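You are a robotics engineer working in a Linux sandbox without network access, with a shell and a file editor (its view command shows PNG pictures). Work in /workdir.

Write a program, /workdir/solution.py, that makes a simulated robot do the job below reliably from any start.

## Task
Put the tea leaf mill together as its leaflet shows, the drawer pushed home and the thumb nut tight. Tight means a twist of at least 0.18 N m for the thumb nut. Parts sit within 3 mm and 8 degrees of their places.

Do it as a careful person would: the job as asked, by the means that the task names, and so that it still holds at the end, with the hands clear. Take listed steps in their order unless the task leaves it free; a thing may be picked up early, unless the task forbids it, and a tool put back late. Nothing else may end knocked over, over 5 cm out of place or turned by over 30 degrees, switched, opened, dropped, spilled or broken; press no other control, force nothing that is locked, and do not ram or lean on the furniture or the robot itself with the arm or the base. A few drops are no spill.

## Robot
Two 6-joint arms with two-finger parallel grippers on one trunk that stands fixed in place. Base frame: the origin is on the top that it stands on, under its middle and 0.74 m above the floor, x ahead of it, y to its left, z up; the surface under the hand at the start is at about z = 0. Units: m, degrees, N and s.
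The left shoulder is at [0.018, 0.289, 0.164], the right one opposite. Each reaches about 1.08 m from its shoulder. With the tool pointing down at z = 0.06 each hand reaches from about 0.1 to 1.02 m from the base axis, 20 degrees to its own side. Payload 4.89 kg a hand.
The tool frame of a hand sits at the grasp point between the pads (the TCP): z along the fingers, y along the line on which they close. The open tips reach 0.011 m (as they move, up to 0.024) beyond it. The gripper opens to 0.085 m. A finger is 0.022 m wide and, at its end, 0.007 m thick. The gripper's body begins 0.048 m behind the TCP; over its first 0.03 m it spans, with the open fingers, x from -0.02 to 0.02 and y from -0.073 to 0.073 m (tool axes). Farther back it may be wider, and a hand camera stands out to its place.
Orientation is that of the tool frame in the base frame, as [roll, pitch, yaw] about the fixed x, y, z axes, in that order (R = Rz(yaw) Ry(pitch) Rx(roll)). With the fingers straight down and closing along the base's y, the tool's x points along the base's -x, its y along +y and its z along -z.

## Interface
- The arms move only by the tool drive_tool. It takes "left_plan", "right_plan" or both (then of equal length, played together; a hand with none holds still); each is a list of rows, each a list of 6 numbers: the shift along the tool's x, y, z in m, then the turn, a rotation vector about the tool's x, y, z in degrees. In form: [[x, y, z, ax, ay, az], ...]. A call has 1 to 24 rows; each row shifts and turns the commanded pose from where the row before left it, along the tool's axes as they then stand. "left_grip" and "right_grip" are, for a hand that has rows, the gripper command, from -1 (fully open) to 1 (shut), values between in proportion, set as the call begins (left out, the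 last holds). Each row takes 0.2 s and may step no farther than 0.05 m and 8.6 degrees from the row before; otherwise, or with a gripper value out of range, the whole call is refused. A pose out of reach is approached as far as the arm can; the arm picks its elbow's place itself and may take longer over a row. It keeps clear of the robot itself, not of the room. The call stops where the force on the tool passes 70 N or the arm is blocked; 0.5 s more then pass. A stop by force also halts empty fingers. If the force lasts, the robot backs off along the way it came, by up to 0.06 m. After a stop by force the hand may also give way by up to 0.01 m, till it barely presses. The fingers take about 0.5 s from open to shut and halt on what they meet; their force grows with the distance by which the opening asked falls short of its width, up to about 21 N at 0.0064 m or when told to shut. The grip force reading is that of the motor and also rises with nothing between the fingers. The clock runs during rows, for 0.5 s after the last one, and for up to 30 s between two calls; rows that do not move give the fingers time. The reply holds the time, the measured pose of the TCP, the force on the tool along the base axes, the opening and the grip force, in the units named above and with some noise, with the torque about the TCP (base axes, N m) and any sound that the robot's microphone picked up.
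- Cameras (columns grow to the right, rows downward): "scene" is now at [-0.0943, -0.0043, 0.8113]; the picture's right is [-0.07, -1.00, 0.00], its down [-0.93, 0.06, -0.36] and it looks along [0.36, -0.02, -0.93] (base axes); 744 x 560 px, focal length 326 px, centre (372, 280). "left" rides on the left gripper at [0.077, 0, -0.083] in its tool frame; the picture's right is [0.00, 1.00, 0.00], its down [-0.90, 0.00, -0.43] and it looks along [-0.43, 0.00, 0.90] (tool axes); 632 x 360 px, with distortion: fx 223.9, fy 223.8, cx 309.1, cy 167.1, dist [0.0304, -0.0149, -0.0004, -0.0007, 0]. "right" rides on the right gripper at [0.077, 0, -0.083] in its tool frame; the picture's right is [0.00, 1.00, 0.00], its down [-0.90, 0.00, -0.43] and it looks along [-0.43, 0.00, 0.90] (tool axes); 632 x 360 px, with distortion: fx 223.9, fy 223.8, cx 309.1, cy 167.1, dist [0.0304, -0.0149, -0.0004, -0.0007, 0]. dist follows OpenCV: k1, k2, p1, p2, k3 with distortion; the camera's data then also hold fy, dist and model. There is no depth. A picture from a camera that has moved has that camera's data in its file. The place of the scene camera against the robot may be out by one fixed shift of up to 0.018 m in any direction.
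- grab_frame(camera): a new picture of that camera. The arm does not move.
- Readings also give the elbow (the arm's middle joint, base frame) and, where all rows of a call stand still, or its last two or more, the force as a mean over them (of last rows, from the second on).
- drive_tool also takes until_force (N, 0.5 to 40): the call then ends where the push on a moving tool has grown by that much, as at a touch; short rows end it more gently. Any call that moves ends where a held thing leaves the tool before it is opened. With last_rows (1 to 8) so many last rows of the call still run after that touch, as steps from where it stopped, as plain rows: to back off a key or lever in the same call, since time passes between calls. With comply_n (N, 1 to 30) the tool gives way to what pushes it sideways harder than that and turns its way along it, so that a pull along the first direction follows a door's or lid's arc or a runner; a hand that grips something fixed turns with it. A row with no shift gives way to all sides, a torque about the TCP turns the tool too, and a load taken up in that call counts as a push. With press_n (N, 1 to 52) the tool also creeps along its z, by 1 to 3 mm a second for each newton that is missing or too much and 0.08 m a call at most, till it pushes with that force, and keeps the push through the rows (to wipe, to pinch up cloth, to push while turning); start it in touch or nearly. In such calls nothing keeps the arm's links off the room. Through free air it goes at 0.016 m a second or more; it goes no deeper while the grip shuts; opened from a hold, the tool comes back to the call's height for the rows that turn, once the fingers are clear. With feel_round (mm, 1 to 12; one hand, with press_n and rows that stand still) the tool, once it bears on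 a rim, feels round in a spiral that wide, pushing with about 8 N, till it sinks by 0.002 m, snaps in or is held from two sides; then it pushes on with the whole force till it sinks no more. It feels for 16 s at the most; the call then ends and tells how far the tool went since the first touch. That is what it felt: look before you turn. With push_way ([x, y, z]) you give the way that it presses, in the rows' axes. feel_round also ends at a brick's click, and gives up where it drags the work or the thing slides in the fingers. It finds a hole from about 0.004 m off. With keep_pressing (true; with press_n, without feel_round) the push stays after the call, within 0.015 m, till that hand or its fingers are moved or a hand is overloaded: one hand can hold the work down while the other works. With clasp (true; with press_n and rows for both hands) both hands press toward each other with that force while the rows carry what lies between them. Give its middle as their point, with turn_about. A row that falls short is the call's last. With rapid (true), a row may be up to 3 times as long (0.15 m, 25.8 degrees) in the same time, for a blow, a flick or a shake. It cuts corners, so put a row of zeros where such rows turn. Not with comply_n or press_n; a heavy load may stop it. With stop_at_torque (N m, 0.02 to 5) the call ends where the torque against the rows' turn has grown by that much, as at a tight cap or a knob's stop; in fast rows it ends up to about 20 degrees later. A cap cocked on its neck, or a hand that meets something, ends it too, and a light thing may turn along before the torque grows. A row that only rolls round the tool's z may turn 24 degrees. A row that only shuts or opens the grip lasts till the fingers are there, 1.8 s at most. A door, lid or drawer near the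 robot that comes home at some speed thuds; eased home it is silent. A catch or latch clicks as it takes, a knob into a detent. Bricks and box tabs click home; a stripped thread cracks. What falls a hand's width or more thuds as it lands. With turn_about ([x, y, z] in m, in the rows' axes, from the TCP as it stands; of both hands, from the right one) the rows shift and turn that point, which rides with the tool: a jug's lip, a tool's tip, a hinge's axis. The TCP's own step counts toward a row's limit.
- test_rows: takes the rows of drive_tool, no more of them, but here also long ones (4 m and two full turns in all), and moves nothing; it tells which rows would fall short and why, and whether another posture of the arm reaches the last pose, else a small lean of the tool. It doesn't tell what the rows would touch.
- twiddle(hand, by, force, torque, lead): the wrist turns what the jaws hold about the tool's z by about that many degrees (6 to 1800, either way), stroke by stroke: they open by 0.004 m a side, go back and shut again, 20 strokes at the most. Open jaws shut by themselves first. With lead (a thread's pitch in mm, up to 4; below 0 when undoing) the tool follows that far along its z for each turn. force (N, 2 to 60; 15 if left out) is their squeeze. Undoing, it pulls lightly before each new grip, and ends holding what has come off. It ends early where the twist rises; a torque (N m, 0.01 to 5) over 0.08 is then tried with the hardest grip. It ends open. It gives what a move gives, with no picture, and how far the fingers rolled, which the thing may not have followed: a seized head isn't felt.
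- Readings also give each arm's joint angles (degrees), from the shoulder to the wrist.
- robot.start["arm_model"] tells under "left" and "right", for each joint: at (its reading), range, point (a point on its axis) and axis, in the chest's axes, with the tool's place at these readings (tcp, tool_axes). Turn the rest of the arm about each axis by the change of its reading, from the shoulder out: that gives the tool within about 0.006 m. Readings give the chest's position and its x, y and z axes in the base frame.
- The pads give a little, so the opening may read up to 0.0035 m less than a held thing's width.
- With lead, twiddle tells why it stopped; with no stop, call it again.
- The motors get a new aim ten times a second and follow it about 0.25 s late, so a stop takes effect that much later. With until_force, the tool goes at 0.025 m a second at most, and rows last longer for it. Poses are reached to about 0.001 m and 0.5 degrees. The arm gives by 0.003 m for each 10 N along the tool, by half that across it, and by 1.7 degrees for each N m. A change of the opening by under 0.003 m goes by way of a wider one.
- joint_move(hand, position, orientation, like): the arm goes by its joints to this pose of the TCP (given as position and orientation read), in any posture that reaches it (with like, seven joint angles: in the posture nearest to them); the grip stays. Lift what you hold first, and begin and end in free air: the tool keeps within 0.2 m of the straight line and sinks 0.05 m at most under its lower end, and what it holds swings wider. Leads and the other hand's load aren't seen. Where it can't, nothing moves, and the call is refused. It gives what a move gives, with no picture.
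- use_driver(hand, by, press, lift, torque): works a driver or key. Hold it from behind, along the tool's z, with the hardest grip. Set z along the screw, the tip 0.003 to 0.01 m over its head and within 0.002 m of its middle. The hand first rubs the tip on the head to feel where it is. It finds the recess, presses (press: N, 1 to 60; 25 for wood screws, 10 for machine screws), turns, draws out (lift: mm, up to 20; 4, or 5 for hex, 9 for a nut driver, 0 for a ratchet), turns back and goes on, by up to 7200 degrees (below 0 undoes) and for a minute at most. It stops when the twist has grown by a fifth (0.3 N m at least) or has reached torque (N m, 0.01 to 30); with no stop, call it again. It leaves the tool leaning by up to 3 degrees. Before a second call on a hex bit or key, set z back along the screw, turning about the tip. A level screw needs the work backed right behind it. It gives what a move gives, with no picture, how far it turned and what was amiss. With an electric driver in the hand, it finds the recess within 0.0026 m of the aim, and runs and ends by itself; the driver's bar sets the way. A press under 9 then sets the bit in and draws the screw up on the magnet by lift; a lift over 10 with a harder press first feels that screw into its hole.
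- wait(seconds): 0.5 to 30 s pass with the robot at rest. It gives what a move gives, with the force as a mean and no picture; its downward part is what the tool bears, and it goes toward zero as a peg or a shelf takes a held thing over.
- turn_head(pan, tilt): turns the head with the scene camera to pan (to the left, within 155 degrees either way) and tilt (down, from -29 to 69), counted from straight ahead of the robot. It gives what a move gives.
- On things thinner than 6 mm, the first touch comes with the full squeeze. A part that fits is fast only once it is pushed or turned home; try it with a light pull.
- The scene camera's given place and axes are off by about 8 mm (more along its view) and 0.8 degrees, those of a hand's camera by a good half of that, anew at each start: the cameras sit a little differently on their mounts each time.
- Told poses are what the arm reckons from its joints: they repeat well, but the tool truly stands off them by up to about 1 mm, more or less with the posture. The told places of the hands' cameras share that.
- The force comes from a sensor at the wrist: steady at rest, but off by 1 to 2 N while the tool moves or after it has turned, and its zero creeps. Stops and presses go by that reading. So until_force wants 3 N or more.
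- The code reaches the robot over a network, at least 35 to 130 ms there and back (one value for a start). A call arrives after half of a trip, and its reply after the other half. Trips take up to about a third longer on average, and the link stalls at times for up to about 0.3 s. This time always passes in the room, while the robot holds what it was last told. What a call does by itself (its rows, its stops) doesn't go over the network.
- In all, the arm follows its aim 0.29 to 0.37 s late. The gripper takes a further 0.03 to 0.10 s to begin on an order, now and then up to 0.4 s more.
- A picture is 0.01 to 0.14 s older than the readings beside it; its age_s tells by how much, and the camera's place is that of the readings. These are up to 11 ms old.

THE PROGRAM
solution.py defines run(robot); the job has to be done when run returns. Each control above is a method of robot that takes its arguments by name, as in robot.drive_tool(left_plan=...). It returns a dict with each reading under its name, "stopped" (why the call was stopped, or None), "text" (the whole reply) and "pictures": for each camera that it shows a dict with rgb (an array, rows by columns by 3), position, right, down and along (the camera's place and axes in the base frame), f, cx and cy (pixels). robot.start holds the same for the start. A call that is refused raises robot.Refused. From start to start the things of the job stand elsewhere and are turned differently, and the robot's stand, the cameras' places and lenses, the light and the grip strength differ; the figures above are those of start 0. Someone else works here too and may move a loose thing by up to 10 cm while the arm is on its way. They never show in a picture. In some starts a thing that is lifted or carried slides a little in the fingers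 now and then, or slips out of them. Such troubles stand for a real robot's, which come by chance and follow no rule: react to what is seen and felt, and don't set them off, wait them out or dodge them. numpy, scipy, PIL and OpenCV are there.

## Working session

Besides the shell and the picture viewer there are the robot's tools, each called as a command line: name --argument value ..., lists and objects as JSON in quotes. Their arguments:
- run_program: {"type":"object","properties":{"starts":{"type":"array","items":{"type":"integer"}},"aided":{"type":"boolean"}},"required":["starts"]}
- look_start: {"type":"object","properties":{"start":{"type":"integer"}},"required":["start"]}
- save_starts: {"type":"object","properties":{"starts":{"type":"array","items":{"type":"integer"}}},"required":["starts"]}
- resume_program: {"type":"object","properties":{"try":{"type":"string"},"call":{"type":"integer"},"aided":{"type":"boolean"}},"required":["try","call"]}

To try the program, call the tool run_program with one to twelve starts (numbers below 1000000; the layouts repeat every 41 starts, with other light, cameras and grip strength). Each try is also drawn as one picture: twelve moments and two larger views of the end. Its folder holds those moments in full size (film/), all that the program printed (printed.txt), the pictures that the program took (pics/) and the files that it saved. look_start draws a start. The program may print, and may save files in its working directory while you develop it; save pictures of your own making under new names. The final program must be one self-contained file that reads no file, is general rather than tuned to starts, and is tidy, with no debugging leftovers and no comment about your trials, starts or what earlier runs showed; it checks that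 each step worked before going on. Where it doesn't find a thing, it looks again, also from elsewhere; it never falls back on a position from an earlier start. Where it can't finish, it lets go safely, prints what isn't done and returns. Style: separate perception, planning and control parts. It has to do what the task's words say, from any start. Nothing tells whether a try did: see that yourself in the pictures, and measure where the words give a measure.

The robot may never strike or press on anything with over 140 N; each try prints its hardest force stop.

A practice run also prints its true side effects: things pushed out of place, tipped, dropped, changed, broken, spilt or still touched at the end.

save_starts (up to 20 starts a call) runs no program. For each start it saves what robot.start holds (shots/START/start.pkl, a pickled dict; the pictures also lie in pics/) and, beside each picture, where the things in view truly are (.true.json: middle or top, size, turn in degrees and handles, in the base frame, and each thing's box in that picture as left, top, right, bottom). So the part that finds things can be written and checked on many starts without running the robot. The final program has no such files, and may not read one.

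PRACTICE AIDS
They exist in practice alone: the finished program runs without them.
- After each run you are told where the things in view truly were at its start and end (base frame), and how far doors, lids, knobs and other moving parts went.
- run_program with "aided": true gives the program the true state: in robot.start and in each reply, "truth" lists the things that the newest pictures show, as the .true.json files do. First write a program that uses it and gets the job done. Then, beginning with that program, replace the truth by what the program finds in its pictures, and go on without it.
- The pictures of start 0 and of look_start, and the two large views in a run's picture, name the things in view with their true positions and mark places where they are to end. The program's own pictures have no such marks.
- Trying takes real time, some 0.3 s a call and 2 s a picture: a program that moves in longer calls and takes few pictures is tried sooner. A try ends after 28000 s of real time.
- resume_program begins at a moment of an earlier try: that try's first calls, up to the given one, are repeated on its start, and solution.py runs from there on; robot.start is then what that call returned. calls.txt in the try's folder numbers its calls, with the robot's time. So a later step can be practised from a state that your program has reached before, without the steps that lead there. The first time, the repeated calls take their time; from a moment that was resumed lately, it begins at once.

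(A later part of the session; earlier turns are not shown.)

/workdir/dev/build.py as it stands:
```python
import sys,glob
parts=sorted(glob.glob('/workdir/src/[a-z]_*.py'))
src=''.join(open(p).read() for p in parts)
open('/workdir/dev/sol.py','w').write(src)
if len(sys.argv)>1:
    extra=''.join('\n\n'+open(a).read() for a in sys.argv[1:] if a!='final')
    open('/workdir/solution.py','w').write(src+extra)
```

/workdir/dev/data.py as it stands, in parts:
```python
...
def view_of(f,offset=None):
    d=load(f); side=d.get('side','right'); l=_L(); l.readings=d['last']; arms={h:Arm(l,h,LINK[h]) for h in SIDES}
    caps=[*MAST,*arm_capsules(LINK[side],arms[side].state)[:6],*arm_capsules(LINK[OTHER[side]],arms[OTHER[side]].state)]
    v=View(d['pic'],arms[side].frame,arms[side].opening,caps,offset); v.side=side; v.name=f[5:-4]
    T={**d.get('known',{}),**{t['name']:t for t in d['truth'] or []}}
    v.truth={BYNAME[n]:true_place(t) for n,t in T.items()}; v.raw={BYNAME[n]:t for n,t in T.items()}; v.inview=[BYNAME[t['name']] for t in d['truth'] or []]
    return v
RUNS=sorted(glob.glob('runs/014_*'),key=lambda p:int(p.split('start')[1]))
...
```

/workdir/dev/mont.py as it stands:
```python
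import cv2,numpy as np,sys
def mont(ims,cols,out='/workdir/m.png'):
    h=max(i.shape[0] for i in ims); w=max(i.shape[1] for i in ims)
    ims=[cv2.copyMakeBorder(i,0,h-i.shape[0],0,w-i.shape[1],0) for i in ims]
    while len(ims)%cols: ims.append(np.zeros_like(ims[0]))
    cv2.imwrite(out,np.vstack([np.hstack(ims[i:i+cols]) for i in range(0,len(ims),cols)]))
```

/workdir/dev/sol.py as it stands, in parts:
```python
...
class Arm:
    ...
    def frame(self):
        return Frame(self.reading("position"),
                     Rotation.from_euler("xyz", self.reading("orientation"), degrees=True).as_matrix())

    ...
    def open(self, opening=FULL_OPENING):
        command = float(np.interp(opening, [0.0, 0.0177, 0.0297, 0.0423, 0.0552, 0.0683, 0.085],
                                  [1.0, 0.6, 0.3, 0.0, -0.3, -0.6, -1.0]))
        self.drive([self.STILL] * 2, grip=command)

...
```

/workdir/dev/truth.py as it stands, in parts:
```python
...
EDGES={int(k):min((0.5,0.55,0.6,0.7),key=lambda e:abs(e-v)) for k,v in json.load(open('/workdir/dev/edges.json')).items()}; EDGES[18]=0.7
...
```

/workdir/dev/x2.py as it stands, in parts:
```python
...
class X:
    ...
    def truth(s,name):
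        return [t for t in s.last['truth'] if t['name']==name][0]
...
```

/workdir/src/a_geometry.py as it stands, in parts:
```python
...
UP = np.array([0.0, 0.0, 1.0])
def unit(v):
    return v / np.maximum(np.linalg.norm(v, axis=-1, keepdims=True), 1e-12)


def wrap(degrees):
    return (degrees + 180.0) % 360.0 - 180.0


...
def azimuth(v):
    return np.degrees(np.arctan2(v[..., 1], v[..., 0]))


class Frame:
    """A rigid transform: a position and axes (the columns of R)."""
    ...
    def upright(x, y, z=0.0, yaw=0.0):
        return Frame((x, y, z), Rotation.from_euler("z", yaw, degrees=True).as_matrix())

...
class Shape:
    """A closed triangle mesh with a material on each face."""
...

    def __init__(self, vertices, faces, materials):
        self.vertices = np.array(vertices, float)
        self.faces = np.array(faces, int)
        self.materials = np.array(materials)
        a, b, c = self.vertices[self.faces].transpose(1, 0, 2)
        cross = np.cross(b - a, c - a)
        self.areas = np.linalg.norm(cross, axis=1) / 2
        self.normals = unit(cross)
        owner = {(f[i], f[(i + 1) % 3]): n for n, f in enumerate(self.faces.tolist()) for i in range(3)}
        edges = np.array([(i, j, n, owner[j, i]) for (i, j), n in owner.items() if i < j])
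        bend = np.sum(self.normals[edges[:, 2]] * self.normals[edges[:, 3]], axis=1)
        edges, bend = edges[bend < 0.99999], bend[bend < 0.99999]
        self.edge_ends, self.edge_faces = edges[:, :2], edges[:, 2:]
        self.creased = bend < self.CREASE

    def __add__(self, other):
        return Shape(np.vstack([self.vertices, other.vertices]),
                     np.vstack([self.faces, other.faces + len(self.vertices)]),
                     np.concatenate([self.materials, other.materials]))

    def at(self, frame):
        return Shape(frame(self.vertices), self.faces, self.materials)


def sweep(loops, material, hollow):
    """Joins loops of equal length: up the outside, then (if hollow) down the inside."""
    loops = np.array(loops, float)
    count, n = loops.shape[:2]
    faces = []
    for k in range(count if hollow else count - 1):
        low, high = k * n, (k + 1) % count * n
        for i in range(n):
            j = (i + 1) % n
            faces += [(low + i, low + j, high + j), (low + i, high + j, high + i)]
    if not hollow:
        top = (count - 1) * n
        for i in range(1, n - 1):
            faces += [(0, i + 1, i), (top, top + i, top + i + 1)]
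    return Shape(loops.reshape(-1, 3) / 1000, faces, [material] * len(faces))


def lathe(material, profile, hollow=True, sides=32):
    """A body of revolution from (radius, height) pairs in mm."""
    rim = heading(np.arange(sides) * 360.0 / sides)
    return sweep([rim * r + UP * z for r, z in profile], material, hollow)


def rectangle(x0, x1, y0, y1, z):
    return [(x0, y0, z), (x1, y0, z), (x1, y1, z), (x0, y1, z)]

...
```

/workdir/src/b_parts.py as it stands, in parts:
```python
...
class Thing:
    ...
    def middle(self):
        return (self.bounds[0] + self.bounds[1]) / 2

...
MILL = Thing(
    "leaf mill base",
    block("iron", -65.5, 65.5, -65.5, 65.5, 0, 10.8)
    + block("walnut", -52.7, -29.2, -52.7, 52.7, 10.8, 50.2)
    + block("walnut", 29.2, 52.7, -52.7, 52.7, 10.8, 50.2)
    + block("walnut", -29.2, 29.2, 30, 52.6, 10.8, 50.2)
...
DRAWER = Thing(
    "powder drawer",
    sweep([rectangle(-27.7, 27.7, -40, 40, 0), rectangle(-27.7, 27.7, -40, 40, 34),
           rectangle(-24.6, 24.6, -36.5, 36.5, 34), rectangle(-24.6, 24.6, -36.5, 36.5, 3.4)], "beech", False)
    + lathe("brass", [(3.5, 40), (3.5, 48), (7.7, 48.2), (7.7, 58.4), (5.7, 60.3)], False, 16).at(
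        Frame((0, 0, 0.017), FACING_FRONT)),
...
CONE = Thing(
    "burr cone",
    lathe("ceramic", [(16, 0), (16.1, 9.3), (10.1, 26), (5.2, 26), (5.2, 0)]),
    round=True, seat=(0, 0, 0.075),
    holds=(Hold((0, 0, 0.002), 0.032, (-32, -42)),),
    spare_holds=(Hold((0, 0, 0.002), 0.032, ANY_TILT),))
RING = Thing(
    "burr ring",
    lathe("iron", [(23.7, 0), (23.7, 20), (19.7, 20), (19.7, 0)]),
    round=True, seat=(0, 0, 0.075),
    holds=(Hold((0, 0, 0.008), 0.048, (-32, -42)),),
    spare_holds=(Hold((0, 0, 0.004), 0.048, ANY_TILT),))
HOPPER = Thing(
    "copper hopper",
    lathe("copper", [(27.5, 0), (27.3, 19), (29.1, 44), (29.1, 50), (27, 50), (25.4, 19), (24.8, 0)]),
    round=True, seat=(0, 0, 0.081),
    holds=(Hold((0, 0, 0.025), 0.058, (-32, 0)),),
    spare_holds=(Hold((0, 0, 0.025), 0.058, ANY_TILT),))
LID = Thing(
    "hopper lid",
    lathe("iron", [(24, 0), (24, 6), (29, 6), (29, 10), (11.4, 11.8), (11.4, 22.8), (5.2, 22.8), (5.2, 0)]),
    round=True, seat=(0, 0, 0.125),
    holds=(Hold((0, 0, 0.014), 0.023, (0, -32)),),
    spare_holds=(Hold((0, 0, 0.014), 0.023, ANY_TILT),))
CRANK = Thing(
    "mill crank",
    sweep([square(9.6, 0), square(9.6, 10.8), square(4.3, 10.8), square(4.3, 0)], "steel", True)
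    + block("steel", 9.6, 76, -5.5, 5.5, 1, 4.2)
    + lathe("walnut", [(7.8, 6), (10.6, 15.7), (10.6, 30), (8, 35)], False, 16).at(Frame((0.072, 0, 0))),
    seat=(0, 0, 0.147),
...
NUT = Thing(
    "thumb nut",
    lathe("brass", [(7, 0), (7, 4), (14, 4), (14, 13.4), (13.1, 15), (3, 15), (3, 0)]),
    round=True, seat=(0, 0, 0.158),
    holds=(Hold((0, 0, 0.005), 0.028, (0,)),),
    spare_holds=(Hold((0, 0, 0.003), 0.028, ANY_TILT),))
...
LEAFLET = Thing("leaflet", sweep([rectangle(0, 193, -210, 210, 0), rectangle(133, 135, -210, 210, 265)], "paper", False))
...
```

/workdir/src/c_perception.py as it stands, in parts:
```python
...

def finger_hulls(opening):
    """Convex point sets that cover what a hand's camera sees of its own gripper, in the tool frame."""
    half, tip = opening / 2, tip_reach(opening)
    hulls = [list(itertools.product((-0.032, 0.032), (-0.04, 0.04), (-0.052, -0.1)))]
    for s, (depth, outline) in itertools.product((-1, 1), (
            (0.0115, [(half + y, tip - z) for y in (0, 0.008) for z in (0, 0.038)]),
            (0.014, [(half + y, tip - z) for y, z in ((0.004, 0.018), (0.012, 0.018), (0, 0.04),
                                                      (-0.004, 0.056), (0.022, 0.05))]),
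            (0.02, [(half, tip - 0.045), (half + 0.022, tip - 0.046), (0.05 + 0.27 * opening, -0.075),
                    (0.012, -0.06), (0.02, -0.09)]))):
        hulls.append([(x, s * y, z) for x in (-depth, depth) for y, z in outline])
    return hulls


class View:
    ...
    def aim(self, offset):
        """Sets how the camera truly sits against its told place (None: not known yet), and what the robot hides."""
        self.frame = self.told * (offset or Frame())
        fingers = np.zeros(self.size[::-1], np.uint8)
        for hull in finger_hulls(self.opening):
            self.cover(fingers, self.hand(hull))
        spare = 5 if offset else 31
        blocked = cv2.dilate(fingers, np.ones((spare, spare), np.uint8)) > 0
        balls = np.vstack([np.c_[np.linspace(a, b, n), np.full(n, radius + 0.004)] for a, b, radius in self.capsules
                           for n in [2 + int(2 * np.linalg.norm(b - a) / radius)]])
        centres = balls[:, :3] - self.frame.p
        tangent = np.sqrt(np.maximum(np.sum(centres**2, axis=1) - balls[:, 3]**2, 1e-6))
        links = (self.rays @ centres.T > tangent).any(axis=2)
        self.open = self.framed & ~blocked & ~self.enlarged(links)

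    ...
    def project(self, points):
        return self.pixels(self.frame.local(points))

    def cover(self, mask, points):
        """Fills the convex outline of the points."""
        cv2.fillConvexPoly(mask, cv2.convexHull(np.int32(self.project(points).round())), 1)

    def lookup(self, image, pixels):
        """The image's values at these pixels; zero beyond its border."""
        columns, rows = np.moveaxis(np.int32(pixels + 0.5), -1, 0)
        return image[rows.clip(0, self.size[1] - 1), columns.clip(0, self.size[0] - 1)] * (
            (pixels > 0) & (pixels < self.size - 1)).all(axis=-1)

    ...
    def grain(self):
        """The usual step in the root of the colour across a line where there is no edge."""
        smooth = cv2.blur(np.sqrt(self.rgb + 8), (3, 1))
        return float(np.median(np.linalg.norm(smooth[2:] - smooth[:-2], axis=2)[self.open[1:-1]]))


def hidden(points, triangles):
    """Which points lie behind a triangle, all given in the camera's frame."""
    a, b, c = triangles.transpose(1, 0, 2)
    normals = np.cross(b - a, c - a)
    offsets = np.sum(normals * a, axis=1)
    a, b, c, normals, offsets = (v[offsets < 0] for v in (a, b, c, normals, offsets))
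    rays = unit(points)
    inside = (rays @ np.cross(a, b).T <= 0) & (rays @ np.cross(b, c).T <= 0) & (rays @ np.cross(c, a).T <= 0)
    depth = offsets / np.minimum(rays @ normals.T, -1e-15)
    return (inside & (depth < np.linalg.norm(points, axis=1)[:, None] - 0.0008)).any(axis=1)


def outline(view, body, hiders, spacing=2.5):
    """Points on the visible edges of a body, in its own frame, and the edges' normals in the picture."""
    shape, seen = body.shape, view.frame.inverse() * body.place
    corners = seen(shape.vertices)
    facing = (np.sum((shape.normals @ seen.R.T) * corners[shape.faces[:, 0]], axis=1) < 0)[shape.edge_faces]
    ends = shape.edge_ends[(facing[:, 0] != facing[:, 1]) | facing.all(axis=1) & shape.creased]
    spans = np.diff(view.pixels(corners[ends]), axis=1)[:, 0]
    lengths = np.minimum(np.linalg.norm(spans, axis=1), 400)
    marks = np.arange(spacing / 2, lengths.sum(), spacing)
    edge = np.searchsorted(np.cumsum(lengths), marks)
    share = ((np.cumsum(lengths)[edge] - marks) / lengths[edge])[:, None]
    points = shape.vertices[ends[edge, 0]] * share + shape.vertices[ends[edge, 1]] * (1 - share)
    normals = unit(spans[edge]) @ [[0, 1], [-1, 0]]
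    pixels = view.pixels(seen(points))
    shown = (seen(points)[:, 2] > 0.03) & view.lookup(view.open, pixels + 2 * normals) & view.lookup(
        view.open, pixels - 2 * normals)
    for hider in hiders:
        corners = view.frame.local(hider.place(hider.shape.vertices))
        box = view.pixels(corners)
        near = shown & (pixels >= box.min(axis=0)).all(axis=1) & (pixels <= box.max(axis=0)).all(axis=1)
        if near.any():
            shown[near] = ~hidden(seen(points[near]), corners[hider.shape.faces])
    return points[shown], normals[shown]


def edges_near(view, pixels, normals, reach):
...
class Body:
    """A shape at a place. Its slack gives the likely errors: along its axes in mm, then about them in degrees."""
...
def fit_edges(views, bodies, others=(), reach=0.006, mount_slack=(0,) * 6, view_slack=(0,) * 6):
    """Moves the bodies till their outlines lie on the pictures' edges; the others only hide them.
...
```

View /workdir/m.png

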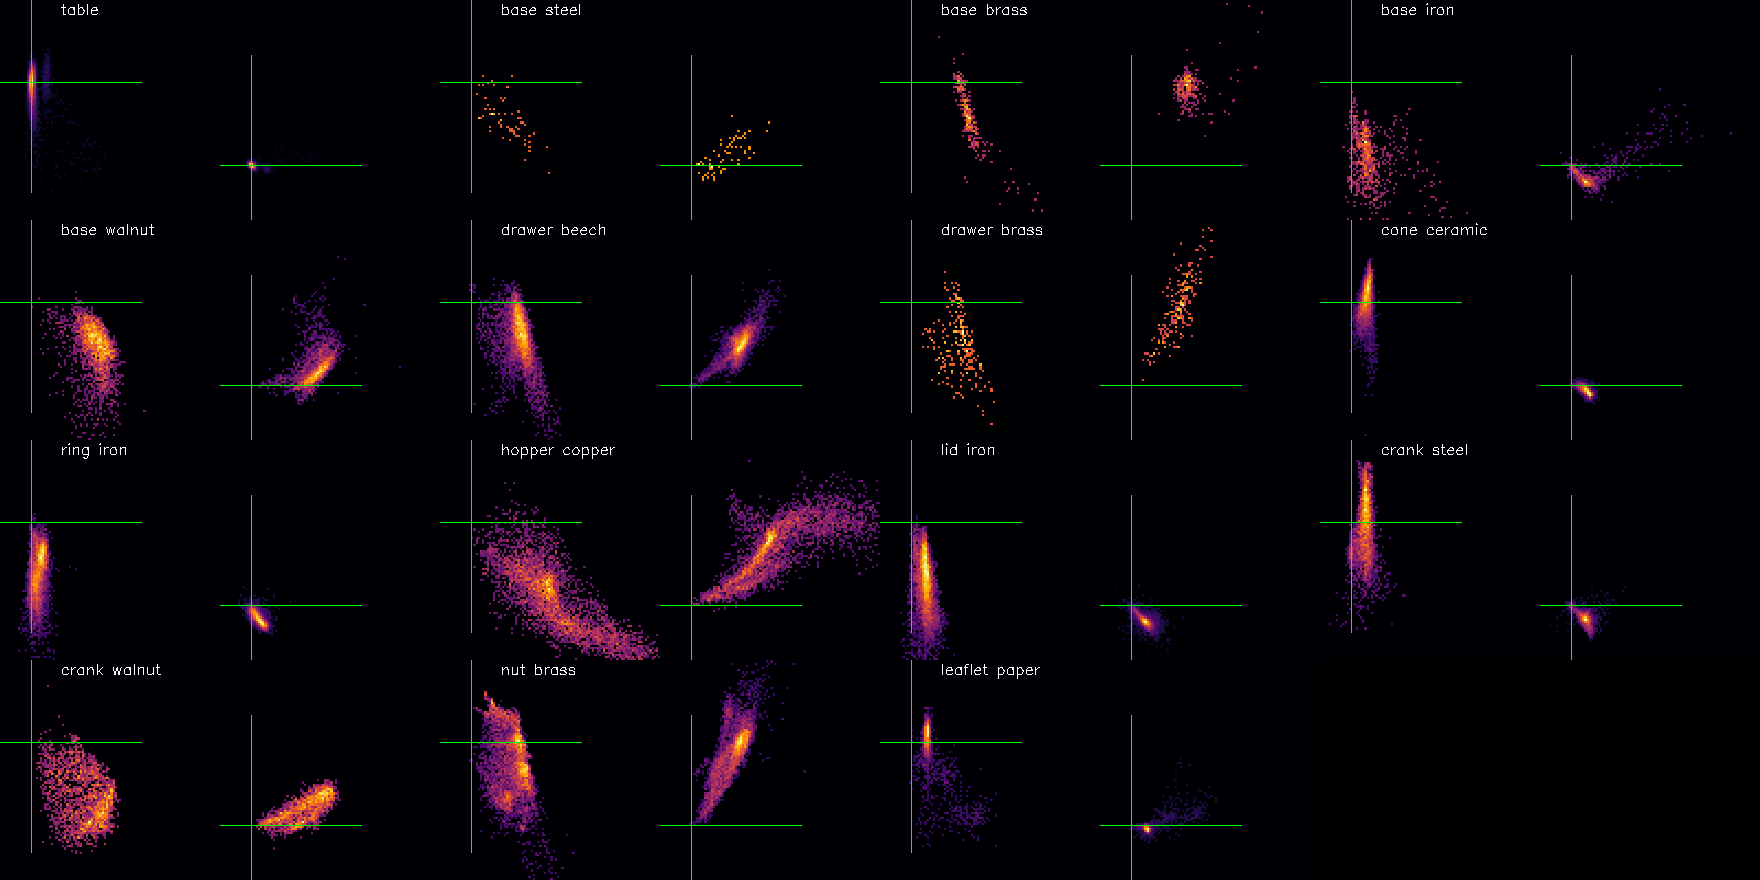

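```bash
cd /workdir && python3 - <<'EOF'
p='src/a_geometry.py'; s=open(p).read()
s=s.replace('''    def at(self, frame):
        return Shape(frame(self.vertices), self.faces, self.materials)
''','''    def at(self, frame):
        return Shape(frame(self.vertices), self.faces, self.materials)

    @cached_property
    def samples(self):
        """Points spread evenly over the outside, with their normals times the area of each, and their materials."""
        count = 500
        face = np.searchsorted(np.cumsum(self.areas), (np.arange(count) + 0.5) / count * self.areas.sum())
        shares = np.random.default_rng(0).dirichlet((1, 1, 1), count)
        points = np.einsum("nk,nkj->nj", shares, self.vertices[self.faces[face]])
        outside = np.zeros(count, bool)
        for eye in unit(np.array([*itertools.product((-1, 1), (-1, 1), (-2, 2)), UP, -UP])):
            facing = self.normals[face] @ eye > 0
            outside |= facing & ~hidden(points - eye, self.vertices[self.faces] - eye)
        face = face[outside]
        return points[outside], self.normals[face] * self.areas.sum() / count, self.materials[face]


def hidden(points, triangles):
    """Which points lie behind a triangle, as seen from the origin."""
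    a, b, c = triangles.transpose(1, 0, 2)
    normals = np.cross(b - a, c - a)
    offsets = np.sum(normals * a, axis=1)
    a, b, c, normals, offsets = (v[offsets < 0] for v in (a, b, c, normals, offsets))
    rays = unit(points)
    inside = (rays @ np.cross(a, b).T <= 0) & (rays @ np.cross(b, c).T <= 0) & (rays @ np.cross(c, a).T <= 0)
    depth = offsets / np.minimum(rays @ normals.T, -1e-15)
    return (inside & (depth < np.linalg.norm(points, axis=1)[:, None] - 0.0008)).any(axis=1)
''')
s=s.replace('''    def __init__(self, vertices, faces, materials):
        self.vertices = np.array(vertices, float)
''','''    def __init__(self, vertices, faces, materials, pieces=None):
        self.vertices = np.array(vertices, float)
        self.pieces = pieces or [self.vertices]  # the corners of each of the solids that it is made of
''')
s=s.replace("np.concatenate([self.materials, other.materials]))","np.concatenate([self.materials, other.materials]), self.pieces + other.pieces)")
s=s.replace("return Shape(frame(self.vertices), self.faces, self.materials)","return Shape(frame(self.vertices), self.faces, self.materials, [frame(piece) for piece in self.pieces])")
open(p,'w').write(s)

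p='src/c_perception.py'; s=open(p).read()
a=s.index('def hidden('); b=s.index('def outline(')
s=s[:a]+s[b:]
s=s.replace('''def finger_hulls(opening):''','''# How each material differs from the table: hue and its spread (degrees), usual saturation, range of brightness (logs).
MATERIALS = {
    "paper": (-12, 30, 0.10, -0.9, 1.0),
    "ceramic": (-22, 25, 0.11, -0.5, 1.0),
    "steel": (-45, 30, 0.13, -0.9, 1.5),
    "iron": (-55, 30, 0.12, -2.2, -0.2),
    "walnut": (16, 22, 0.40, -1.8, 0.1),
    "beech": (45, 14, 0.42, -1.3, 0.4),
    "copper": (38, 20, 0.60, -2.3, 0.3),
    "brass": (63, 14, 0.55, -1.2, 1.0),
}


def ramp(values, zero, one):
    return np.clip((values - zero) / (one - zero), 0, 1)


def finger_hulls(opening):''')
s=s.replace('''        return float(np.median(np.linalg.norm(smooth[2:] - smooth[:-2], axis=2)[self.open[1:-1]]))
''','''        return float(np.median(np.linalg.norm(smooth[2:] - smooth[:-2], axis=2)[self.open[1:-1]]))

    def on_level(self, z):
        """Where the rays of the coarse grid meet this level; far away for those that do not."""
        rays = self.rays
        return self.frame.p + rays * (self.frame.p[2] - z) / np.maximum(-rays[..., 2:], 1e-3)

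    @cached_property
    def colours(self):
        """Hue, saturation and brightness, as they differ from those of the table, which is the greenest large area."""
        red, green, blue = np.moveaxis(np.log(cv2.GaussianBlur(self.rgb, (0, 0), 0.9) + 5), 2, 0)
        logs = np.dstack([red - green, green - blue, (red + green + blue) / 3])
        ground = self.on_level(0)
        likely = self.open[2::4, 2::4] & (np.abs(ground[..., :2] - (0.33, 0)) < (0.4, 0.5)).all(axis=2)
        spots = logs[2::4, 2::4][likely if likely.sum() > 200 else self.open[2::4, 2::4]]
        spots = spots[spots[:, 2] >= np.percentile(spots[:, 2], 90) - 1.0]
        tries = spots[::len(spots) // 150 + 1]
        alike = np.linalg.norm(tries[:, None, :2] - spots[:, :2], axis=2) < 0.03
        large = alike.sum(axis=1) >= 0.3 * alike.sum(axis=1).max()
        table = np.median(spots[alike[large][tries[large, 0].argmin()]], axis=0)
        for _ in range(3):
            table = np.median(spots[np.linalg.norm(spots[:, :2] - table[:2], axis=1) < 0.03], axis=0)
        logs -= table
        return azimuth(logs), np.hypot(logs[..., 0], logs[..., 1]), logs[..., 2]

    def evidence(self, material):
        """For each pixel: 1 where it looks like the material, -1 like the table, -0.3 like neither."""
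        hue, saturation, brightness = self.colours
        own_hue, spread, usual, darkest, lightest = MATERIALS[material]
        like = (np.exp(-(wrap(hue - own_hue) / spread) ** 4) * ramp(saturation, 0.15 * usual, 0.45 * usual)
                * ramp(saturation, 3 * usual, 2 * usual)
                * ramp(brightness, darkest - 0.25, darkest) * ramp(brightness, lightest + 0.25, lightest))
        return np.float32(ramp(saturation, 0.025, 0.055) * (0.7 + 1.3 * like) - 1)

    def table_bounds(self):
        """The least and the greatest x and y of the table that it shows."""
        _, saturation, brightness = self.colours
        table = np.uint8((saturation < 0.035) & (brightness > -0.8) & self.open)
        table = cv2.morphologyEx(table, cv2.MORPH_OPEN, np.ones((9, 9), np.uint8))[2::4, 2::4]
        _, labels, sizes, _ = cv2.connectedComponentsWithStats(table)
        points = self.on_level(0)[labels == 1 + sizes[1:, cv2.CC_STAT_AREA].argmax()]
        return np.percentile(points[:, :2], (0.1, 99.9), axis=0)
''')
s+='''

class Search:
    """Looks in one view for things that stand on the table, first by their colours and then by their edges."""

    STANDING = (10, 10, 0.5, 0, 0, 5)

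    def __init__(self, view, table, known=()):
        self.view, self.table, self.known = view, table, []
        self.unexplained = view.open.copy()
        for body in known:
            self.explain(body)

    def explain(self, body):
        mask = np.zeros(self.unexplained.shape, np.uint8)
        for piece in body.shape.pieces:
            self.view.cover(mask, body.place(piece))
        self.unexplained &= cv2.dilate(mask, np.ones((3, 3), np.uint8)) == 0
        self.known.append(body)

    def scores(self, shape, maps, points, yaws):
        """The evidence for a shape at each point and yaw: its sum over the pixels, and its mean."""
        samples, areas, materials = shape.samples
        sums, means = [], []
        for yaw in yaws:
            turn = Frame.upright(0, 0, 0, yaw)
            sight = self.view.frame.p - points.mean(axis=0) - turn(samples)
            weights = np.sum(turn(areas) * sight, axis=1) / np.linalg.norm(sight, axis=1) ** 3 * self.view.focal.prod()
            total = 0
            for material, evidence in maps.items():
                own = (weights > 0) & (materials == material)
                total += self.view.lookup(evidence, self.view.project(points[:, None] + turn(samples[own]))) @ weights[own]
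            sums.append(total)
            means.append(total / weights[weights > 0].sum())
        return np.array(sums), np.array(means)

    def seeds(self, thing, maps, near, count=3):
        """Where the thing's colours gather most."""
        view, ground = self.view, self.view.on_level(thing.middle[2])
        allowed = ((ground[..., :2] > self.table[0]) & (ground[..., :2] < self.table[1])).all(axis=2)
        if near is not None:
            allowed &= np.linalg.norm((ground - near.p)[..., :2], axis=2) < 0.13 + thing.radius
        like = cv2.resize(np.maximum(np.max(list(maps.values()), axis=0), 0), allowed.shape[::-1],
                          interpolation=cv2.INTER_AREA) * allowed
        heat = cv2.GaussianBlur(like, (0, 0), 0.12 * thing.radius * view.focal[0] / view.frame.p[2]) * allowed
        for _ in range(count):
            if heat.max() < 0.05:
                return
            seed = ground[np.unravel_index(heat.argmax(), heat.shape)] * (1, 1, 0)
            heat *= np.linalg.norm((ground - seed)[..., :2], axis=2) > 1.5 * thing.radius
            yield seed

    def by_colour(self, thing, shape, maps, seed):
        """The best place of the shape near the seed, with its mean evidence."""
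        centred = shape.at(Frame(-thing.middle * (1, 1, 0)))
        step, turn, yaw, reach = thing.radius / 4, 15.0, 0.0, 4
        for level in range(4):
            grid = np.arange(-reach, reach + 1) * step
            points = seed + np.array(list(itertools.product(grid, grid, [0.0])))
            yaws = [0.0] if thing.round else yaw + turn * (np.arange(-2, 3) if level else np.arange(24))
            sums, means = self.scores(centred, maps, points, yaws)
            best = np.unravel_index(sums.argmax(), sums.shape)
            yaw, seed = yaws[best[0]], points[best[1]]
            step, turn, reach = step / 2.2, turn / 2.2, 2
        return Frame.upright(*seed, yaw) * Frame(-thing.middle * (1, 1, 0)), float(means[best])

    def find(self, thing, near=None):
        """The thing's body, or None. It is then taken as known."""
        shape = thing.shape
        maps = {material: self.view.evidence(material) * self.unexplained for material in set(shape.materials)}
        found = []
        for seed in self.seeds(thing, maps, near):
            place, colour = self.by_colour(thing, shape, maps, seed)
            if colour > 0.05:
                (body,), _ = fit_edges([self.view], [Body(shape, place, self.STANDING)], self.known, 0.003 + thing.radius / 30,
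                                       view_slack=self.view.slack)
                body.colour = colour
                found.append(body)
        return found
'''
s=s.replace('''        self.frame = self.told * (offset or Frame())
''','''        self.frame = self.told * (offset or Frame())
        self.slack = (0.5, 0.5, 0.7, 0.1, 0.1, 0.1) if offset else (0.5, 0.5, 6, 0.1, 0.1, 0.1)
''')
open(p,'w').write(s)
EOF
cat > dev/t_find.py <<'EOF'
from data import *
import time,sys
ORDER=(LEAFLET,MILL,DRAWER,HOPPER,LID,RING,CRANK,CONE,NUT)
for r in RUNS[int(sys.argv[1])::2]:
    s=int(r.split('start')[1])
    V=[view_of(f) for f in sorted(glob.glob(r+'/survey*.pkl'))]
    Bd=np.array([v.table_bounds() for v in V]); table=np.array([Bd[:,0].min(0),Bd[:,1].max(0)]); print(r,table.ravel(),Bd[0,1,1].round(3),EDGES[s])
    for v in V:
        t0=time.time(); S=Search(v,table); out=[]
        for t in ORDER:
            F=S.find(t); F.sort(key=lambda b:-b.colour); txt=t.name.split()[-1]+('' if t in v.inview else '(n)')
            for b in F:
                e=np.linalg.norm((b.place.p-v.truth[t].p)[:2])*1000; txt+=' [%s%.0f c%.2f s%.2f n%d%s]'%('' if e<20 else 'X',e,b.colour,b.support,b.points,'' if t.round else ' y%.0f'%wrap(b.place.yaw-v.truth[t].yaw))
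            if F and F[0].colour>.2: S.explain(F[0])
            out.append(txt)
        print('  ',v.side,'%.1fs'%(time.time()-t0),' | '.join(out))
EOF
python3 dev/build.py; export OMP_NUM_THREADS=1; python3 dev/t_find.py 0 > /tmp/a.txt 2>&1 & python3 dev/t_find.py 1 > /tmp/b.txt 2>&1; wait; cat /tmp/a.txt; tail -5 /tmp/b.txt
```

```text
runs/014_start1 [-0.016 -0.639  0.732  0.563] 0.549 0.55
   left 1.8s leaflet(n) [X300 c0.17 s0.56 n57 y-78] [6 c0.16 s0.63 n162 y-0] | base [7 c0.48 s0.90 n365 y90] [X403 c0.06 s0.29 n51 y-25] [X333 c0.06 s0.46 n39 y-7] | drawer [7 c0.68 s0.82 n133 y-0] [X828 c0.26 s0.30 n20 y-149] | hopper [X558 c0.93 s0.11 n96] [X557 c0.92 s0.17 n96] [X545 c0.89 s0.04 n93] | lid [7 c0.36 s0.93 n72] [X91 c0.22 s0.57 n72] [X91 c0.21 s0.56 n72] | ring [7 c0.85 s0.67 n72] [7 c0.84 s0.68 n72] | crank [X569 c0.75 s0.37 n70 y-120] [X522 c0.70 s0.43 n72 y-43] [X191 c0.54 s0.45 n74 y90] | cone [X190 c1.00 s0.00 n30] [X192 c1.00 s0.04 n24] [X501 c1.00 s0.36 n33] | nut [17 c0.92 s0.97 n31] [17 c0.92 s0.97 n31] [X521 c0.69 s0.35 n17]
   right 1.6s leaflet(n) [X278 c0.25 s0.46 n89 y90] | base [4 c0.61 s0.92 n357 y180] | drawer [7 c0.96 s0.91 n155 y1] [X163 c0.23 s0.52 n77 y76] | hopper [8 c0.71 s0.98 n61] [X579 c0.14 s0.60 n15] [X557 c0.09 s0.31 n13] | lid [7 c0.71 s0.92 n74] [X100 c0.48 s0.57 n74] [X404 c0.14 s0.80 n10] | ring [10 c0.84 s0.82 n73] [10 c0.83 s0.82 n73] [X314 c0.20 s0.59 n17] | crank [4 c0.75 s0.96 n70 y0] [X523 c0.40 s0.56 n25 y42] | cone [13 c0.97 s0.88 n33] [X135 c0.82 s0.53 n19] [X132 c0.74 s0.38 n24] | nut [4 c0.95 s1.00 n31] [4 c0.94 s1.00 n31] [4 c0.92 s1.00 n31]
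runs/014_start3 [-0.013 -0.502  0.713  0.694] 0.694 0.7
   left 2.0s leaflet(n) [X68 c0.32 s0.26 n117 y31] | base [5 c0.64 s0.95 n416 y179] | drawer [9 c0.85 s0.89 n107 y-0] [X964 c0.33 s0.25 n32 y132] [X787 c0.30 s0.37 n172 y26] | hopper [4 c0.88 s0.90 n100] [4 c0.88 s0.90 n100] [X385 c0.23 s0.35 n23] | lid [6 c0.97 s0.99 n70] [X313 c0.27 s0.49 n70] [X649 c0.12 s0.71 n17] | ring [5 c0.96 s0.80 n69] [5 c0.95 s0.80 n69] [X330 c0.18 s0.00 n0] | crank [7 c0.73 s0.99 n69 y-0] [X394 c0.36 s0.69 n35 y-93] | cone [6 c0.89 s0.71 n35] [X377 c0.73 s0.41 n17] [X207 c0.72 s0.32 n28] | nut [5 c0.94 s1.00 n31] [X340 c0.55 s0.46 n13] [X303 c0.33 s0.00 n0]
   right 2.4s leaflet(n) [X274 c0.27 s0.35 n115 y143] [8 c0.14 s0.73 n159 y0] | base [7 c0.55 s0.93 n386 y-0] | drawer [11 c0.91 s0.64 n165 y179] [12 c0.90 s0.65 n166 y179] | hopper [6 c0.77 s0.91 n94] [6 c0.77 s0.92 n95] [X236 c0.33 s0.05 n85] | lid [7 c0.99 s0.94 n65] [X322 c0.27 s0.46 n72] [X171 c0.05 s0.59 n17] | ring [6 c0.77 s0.76 n70] [6 c0.77 s0.76 n70] [X225 c0.12 s0.42 n38] | crank [X253 c0.69 s0.23 n65 y57] [X248 c0.62 s0.21 n67 y60] [X347 c0.43 s0.17 n70 y-62] | cone [X431 c1.00 s0.17 n24] [X484 c1.00 s0.33 n21] [X202 c0.99 s0.30 n33] | nut [X300 c0.96 s0.12 n32] [7 c0.91 s0.97 n32] [7 c0.91 s0.97 n32]
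runs/014_start5 [-0.013 -0.634  0.728  0.556] 0.549 0.55
   left 2.2s leaflet(n) [X298 c0.24 s0.48 n73 y-82] [5 c0.19 s0.78 n146 y0] | base [4 c0.56 s0.83 n436 y180] [4 c0.54 s0.84 n433 y-180] | drawer [1 c0.93 s0.61 n158 y0] [X307 c0.12 s0.39 n142 y-149] | hopper [3 c0.91 s0.76 n95] [4 c0.90 s0.73 n95] [X690 c0.80 s0.07 n94] | lid [6 c0.83 s0.80 n76] [6 c0.83 s0.80 n76] [X439 c0.31 s0.40 n68] | ring [3 c0.98 s0.60 n67] [3 c0.98 s0.60 n67] [X338 c0.10 s0.00 n0] | crank [3 c0.78 s0.94 n72 y-0] [X96 c0.29 s0.83 n23 y-112] [X399 c0.28 s0.23 n56 y-162] | cone [X266 c0.96 s0.27 n33] [X256 c0.95 s0.16 n32] [X312 c0.95 s0.18 n33] | nut [6 c0.94 s0.97 n29] [6 c0.94 s0.97 n29] [6 c0.93 s0.97 n29]
   right 2.1s leaflet(n) [X173 c0.26 s0.25 n107 y-74] [X204 c0.24 s0.67 n73 y-89] | base [8 c0.63 s0.85 n393 y-90] | drawer [9 c0.94 s0.62 n157 y0] [X778 c0.45 s0.11 n162 y122] | hopper [10 c0.52 s0.72 n92] [X756 c0.21 s0.50 n24] [X713 c0.09 s0.69 n13] | lid [7 c0.97 s0.96 n68] [X457 c0.52 s0.54 n71] | ring [11 c0.81 s0.73 n70] [11 c0.80 s0.73 n70] | crank [9 c0.93 s0.91 n76 y1] [X281 c0.44 s0.21 n72 y-89] [X265 c0.36 s0.29 n66 y-176] | cone [X207 c0.99 s0.19 n32] [X242 c0.99 s0.44 n32] [X174 c0.99 s0.16 n31] | nut [8 c0.99 s1.00 n32] [8 c0.99 s1.00 n32] [X351 c0.98 s0.17 n29]
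runs/014_start9 [-0.014 -0.491  0.668  0.712] 0.712 0.7
   left 1.8s leaflet [10 c0.42 s1.00 n53 y-1] | base [6 c0.62 s0.89 n402 y-0] | drawer [10 c0.90 s0.67 n155 y-180] [X933 c0.31 s0.21 n62 y155] [X654 c0.28 s0.38 n154 y-102] | hopper [4 c0.89 s0.69 n99] [4 c0.89 s0.71 n99] [X361 c0.17 s0.13 n23] | lid [4 c0.95 s0.94 n70] [X467 c0.35 s0.35 n63] [X691 c0.13 s0.87 n15] | ring [7 c0.98 s0.62 n66] [7 c0.98 s0.62 n66] [X315 c0.21 s0.67 n18] | crank [5 c0.83 s0.86 n80 y0] [X725 c0.12 s0.42 n43 y61] | cone [7 c0.89 s0.88 n34] [7 c0.89 s0.91 n34] [7 c0.89 s0.88 n34] | nut [8 c0.88 s1.00 n28] [X282 c0.66 s0.53 n17] [X229 c0.50 s0.00 n0]
   right 1.6s leaflet [X247 c0.51 s0.23 n132 y148] [X216 c0.44 s0.27 n131 y142] | base [8 c0.62 s0.88 n427 y-180] | drawer [10 c0.95 s0.78 n176 y-2] [11 c0.95 s0.80 n178 y-3] | hopper [5 c0.73 s0.67 n96] [X320 c0.34 s0.07 n95] [X483 c0.05 s0.54 n50] | lid [5 c0.99 s0.98 n65] [X477 c0.55 s0.41 n74] | ring [9 c0.77 s0.81 n69] | crank [10 c0.87 s0.76 n84 y-3] [X341 c0.41 s0.63 n38 y60] [X267 c0.26 s0.72 n32 y-61] | cone [X332 c0.74 s0.21 n33] [X360 c0.73 s0.53 n17] [10 c0.45 s1.00 n27] | nut [4 c0.93 s0.88 n34] [4 c0.93 s0.88 n34] [4 c0.77 s0.88 n34]
runs/014_start12 [-0.012 -0.594  0.722  0.598] 0.598 0.6
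   left 1.9s leaflet(n) [X272 c0.07 s0.50 n104 y-90] | base [0 c0.60 s0.91 n385 y0] [0 c0.60 s0.89 n395 y90] | drawer [4 c0.91 s0.77 n157 y-1] [X568 c0.41 s0.40 n156 y-103] | hopper [4 c0.82 s0.70 n96] [4 c0.81 s0.70 n96] [X1015 c0.59 s0.29 n95] | lid [1 c0.90 s0.92 n72] [1 c0.90 s0.92 n72] [X540 c0.29 s0.49 n68] | ring [2 c0.89 s0.81 n67] [2 c0.88 s0.81 n67] [2 c0.88 s0.81 n67] | crank [X416 c0.63 s0.33 n45 y-141] [X405 c0.62 s0.08 n51 y135] [X201 c0.32 s0.60 n25 y145] | cone [X312 c0.97 s0.07 n27] [X301 c0.96 s0.12 n24] [X634 c0.81 s0.15 n33] | nut [5 c0.83 s0.96 n25] [5 c0.83 s0.96 n25] [4 c0.69 s0.96 n26]
   right 1.8s leaflet(n) [5 c0.30 s0.92 n86 y-0] | base [4 c0.68 s0.90 n405 y-1] | drawer [1 c0.96 s0.86 n167 y-1] [X794 c0.40 s0.13 n173 y-7] | hopper [9 c0.88 s0.91 n93] [8 c0.87 s0.82 n94] [X1064 c0.18 s0.28 n25] | lid [6 c0.98 s0.95 n66] [X550 c0.41 s0.40 n80] [X625 c0.10 s0.00 n0] | ring [1 c0.60 s0.75 n71] [1 c0.59 s0.73 n71] [X234 c0.14 s0.00 n0] | crank [7 c0.88 s0.97 n73 y-0] [X514 c0.26 s0.54 n69 y44] [X717 c0.10 s0.00 n0 y63] | cone [3 c0.88 s0.91 n34] [3 c0.88 s0.91 n34] [4 c0.68 s0.94 n34] | nut [8 c0.98 s0.97 n34] [8 c0.98 s0.97 n34] [X311 c0.97 s0.09 n32]
runs/014_start18 [-0.016 -0.495  0.708  0.695] 0.695 0.7
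   left 1.8s leaflet(n) [X127 c0.36 s0.23 n115 y63] | base [3 c0.62 s0.88 n377 y-0] | drawer [1 c0.97 s0.76 n154 y2] [X686 c0.40 s0.50 n159 y48] [X849 c0.24 s0.24 n37 y-12] | hopper [7 c0.83 s0.70 n100] [4 c0.81 s0.87 n101] [X363 c0.27 s0.30 n23] | lid [2 c0.83 s0.99 n78] [X411 c0.27 s0.59 n68] [X579 c0.06 s0.00 n0] | ring [4 c0.90 s0.65 n66] [4 c0.90 s0.67 n66] [4 c0.90 s0.67 n66] | crank [3 c0.84 s0.97 n80 y-0] [X555 c0.21 s0.13 n45 y-121] | cone [3 c0.90 s0.71 n35] [X406 c0.58 s0.21 n19] [X267 c0.58 s0.20 n15] | nut [3 c0.99 s1.00 n30] [X289 c0.60 s0.55 n11] [X283 c0.33 s0.00 n0]
   right 2.0s leaflet(n) [X267 c0.27 s0.21 n126 y147] [5 c0.17 s0.67 n184 y1] | base [6 c0.66 s0.80 n444 y-90] | drawer [10 c0.98 s0.74 n166 y0] [X711 c0.09 s0.47 n60 y-7] | hopper [6 c0.86 s0.79 n97] [6 c0.86 s0.79 n97] [X256 c0.27 s0.05 n86] | lid [8 c0.87 s0.96 n74] [8 c0.87 s0.96 n74] [X422 c0.43 s0.51 n69] | ring [9 c0.74 s0.82 n68] [9 c0.73 s0.82 n68] | crank [6 c0.89 s0.91 n74 y-0] [X270 c0.75 s0.28 n58 y-159] [X255 c0.66 s0.21 n67 y-66] | cone [X455 c0.99 s0.24 n29] [X465 c0.99 s0.17 n30] [X419 c0.97 s0.47 n30] | nut [6 c0.99 s1.00 n32] [6 c0.99 s1.00 n32] [6 c0.99 s1.00 n32]
   left 1.8s leaflet(n) [X258 c0.10 s0.47 n120 y-90] [X242 c0.10 s0.32 n177 y-76] | base [8 c0.45 s0.95 n349 y180] [X219 c0.10 s0.64 n50 y128] | drawer [10 c0.90 s0.93 n161 y-0] [X220 c0.35 s0.46 n157 y-18] | hopper [13 c0.83 s0.93 n95] [13 c0.82 s0.93 n95] [X926 c0.81 s0.24 n94] | lid [13 c0.88 s0.97 n75] [X311 c0.12 s0.60 n70] | ring [8 c0.74 s0.79 n70] [8 c0.74 s0.79 n70] [8 c0.73 s0.80 n70] | crank [X355 c0.60 s0.47 n49 y-41] [X355 c0.57 s0.22 n54 y-132] [X506 c0.48 s0.37 n78 y105] | cone [X566 c1.00 s0.21 n33] [X565 c1.00 s0.21 n33] [X545 c1.00 s0.24 n33] | nut [10 c1.00 s1.00 n32] [10 c1.00 s1.00 n32] [10 c0.97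 s1.00 n32]
   right 1.5s leaflet(n) [X255 c0.24 s0.16 n129 y73] | base [5 c0.60 s0.87 n341 y89] | drawer [11 c0.98 s0.68 n161 y-1] [X516 c0.46 s0.11 n168 y-96] | hopper [9 c0.81 s0.89 n97] [X1012 c0.16 s0.43 n21] [X961 c0.06 s0.50 n12] | lid [7 c0.92 s0.98 n61] [X327 c0.38 s0.48 n71] | ring [9 c0.90 s0.90 n71] | crank [9 c0.86 s0.84 n81 y-1] [9 c0.85 s0.85 n81 y-0] | cone [11 c1.00 s0.88 n34] [11 c1.00 s0.88 n34] [X439 c0.76 s0.00 n0] | nut [X608 c0.97 s0.16 n32] [8 c0.82 s0.94 n33] [8 c0.81 s0.94 n33]
runs/014_start28 [-0.013 -0.596  0.722  0.595] 0.595 0.6
   left 1.5s leaflet(n) [X83 c0.19 s0.23 n104 y36] | base [10 c0.59 s0.77 n461 y90] [X520 c0.15 s0.32 n319 y-86] | drawer [7 c0.90 s0.75 n154 y2] [8 c0.65 s0.40 n152 y142] | hopper [10 c0.79 s0.89 n90] [7 c0.79 s0.84 n91] | lid [11 c0.90 s0.81 n74] [X598 c0.30 s0.53 n66] | ring [5 c0.96 s0.67 n67] | crank [X566 c0.41 s0.26 n73 y173] [X542 c0.36 s0.29 n56 y86] [X397 c0.30 s0.20 n64 y-22] | cone [X616 c0.98 s0.17 n24] [X613 c0.95 s0.24 n25] [X538 c0.95 s0.21 n29] | nut [12 c0.96 s0.97 n29] [12 c0.96 s0.97 n29] [13 c0.87 s0.97 n30]
   right 1.5s leaflet(n) [5 c0.09 s0.91 n103 y1] [X243 c0.09 s0.28 n158 y78] | base [4 c0.61 s0.90 n361 y1] | drawer [2 c0.95 s0.83 n155 y0] [X175 c0.10 s0.50 n22 y137] | hopper [2 c0.72 s0.90 n73] [2 c0.72 s0.92 n73] | lid [3 c0.92 s0.92 n64] [X596 c0.39 s0.64 n76] | ring [1 c0.68 s0.89 n70] [1 c0.68 s0.87 n70] | crank [4 c0.85 s0.97 n80 y1] [X441 c0.61 s0.28 n50 y-132] [X474 c0.54 s0.17 n59 y38] | cone [X643 c1.00 s0.10 n30] [X592 c1.00 s0.28 n29] [X595 c0.99 s0.27 n30] | nut [3 c0.97 s0.88 n33] [3 c0.97 s0.88 n33] [X299 c0.97 s0.16 n32]
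```

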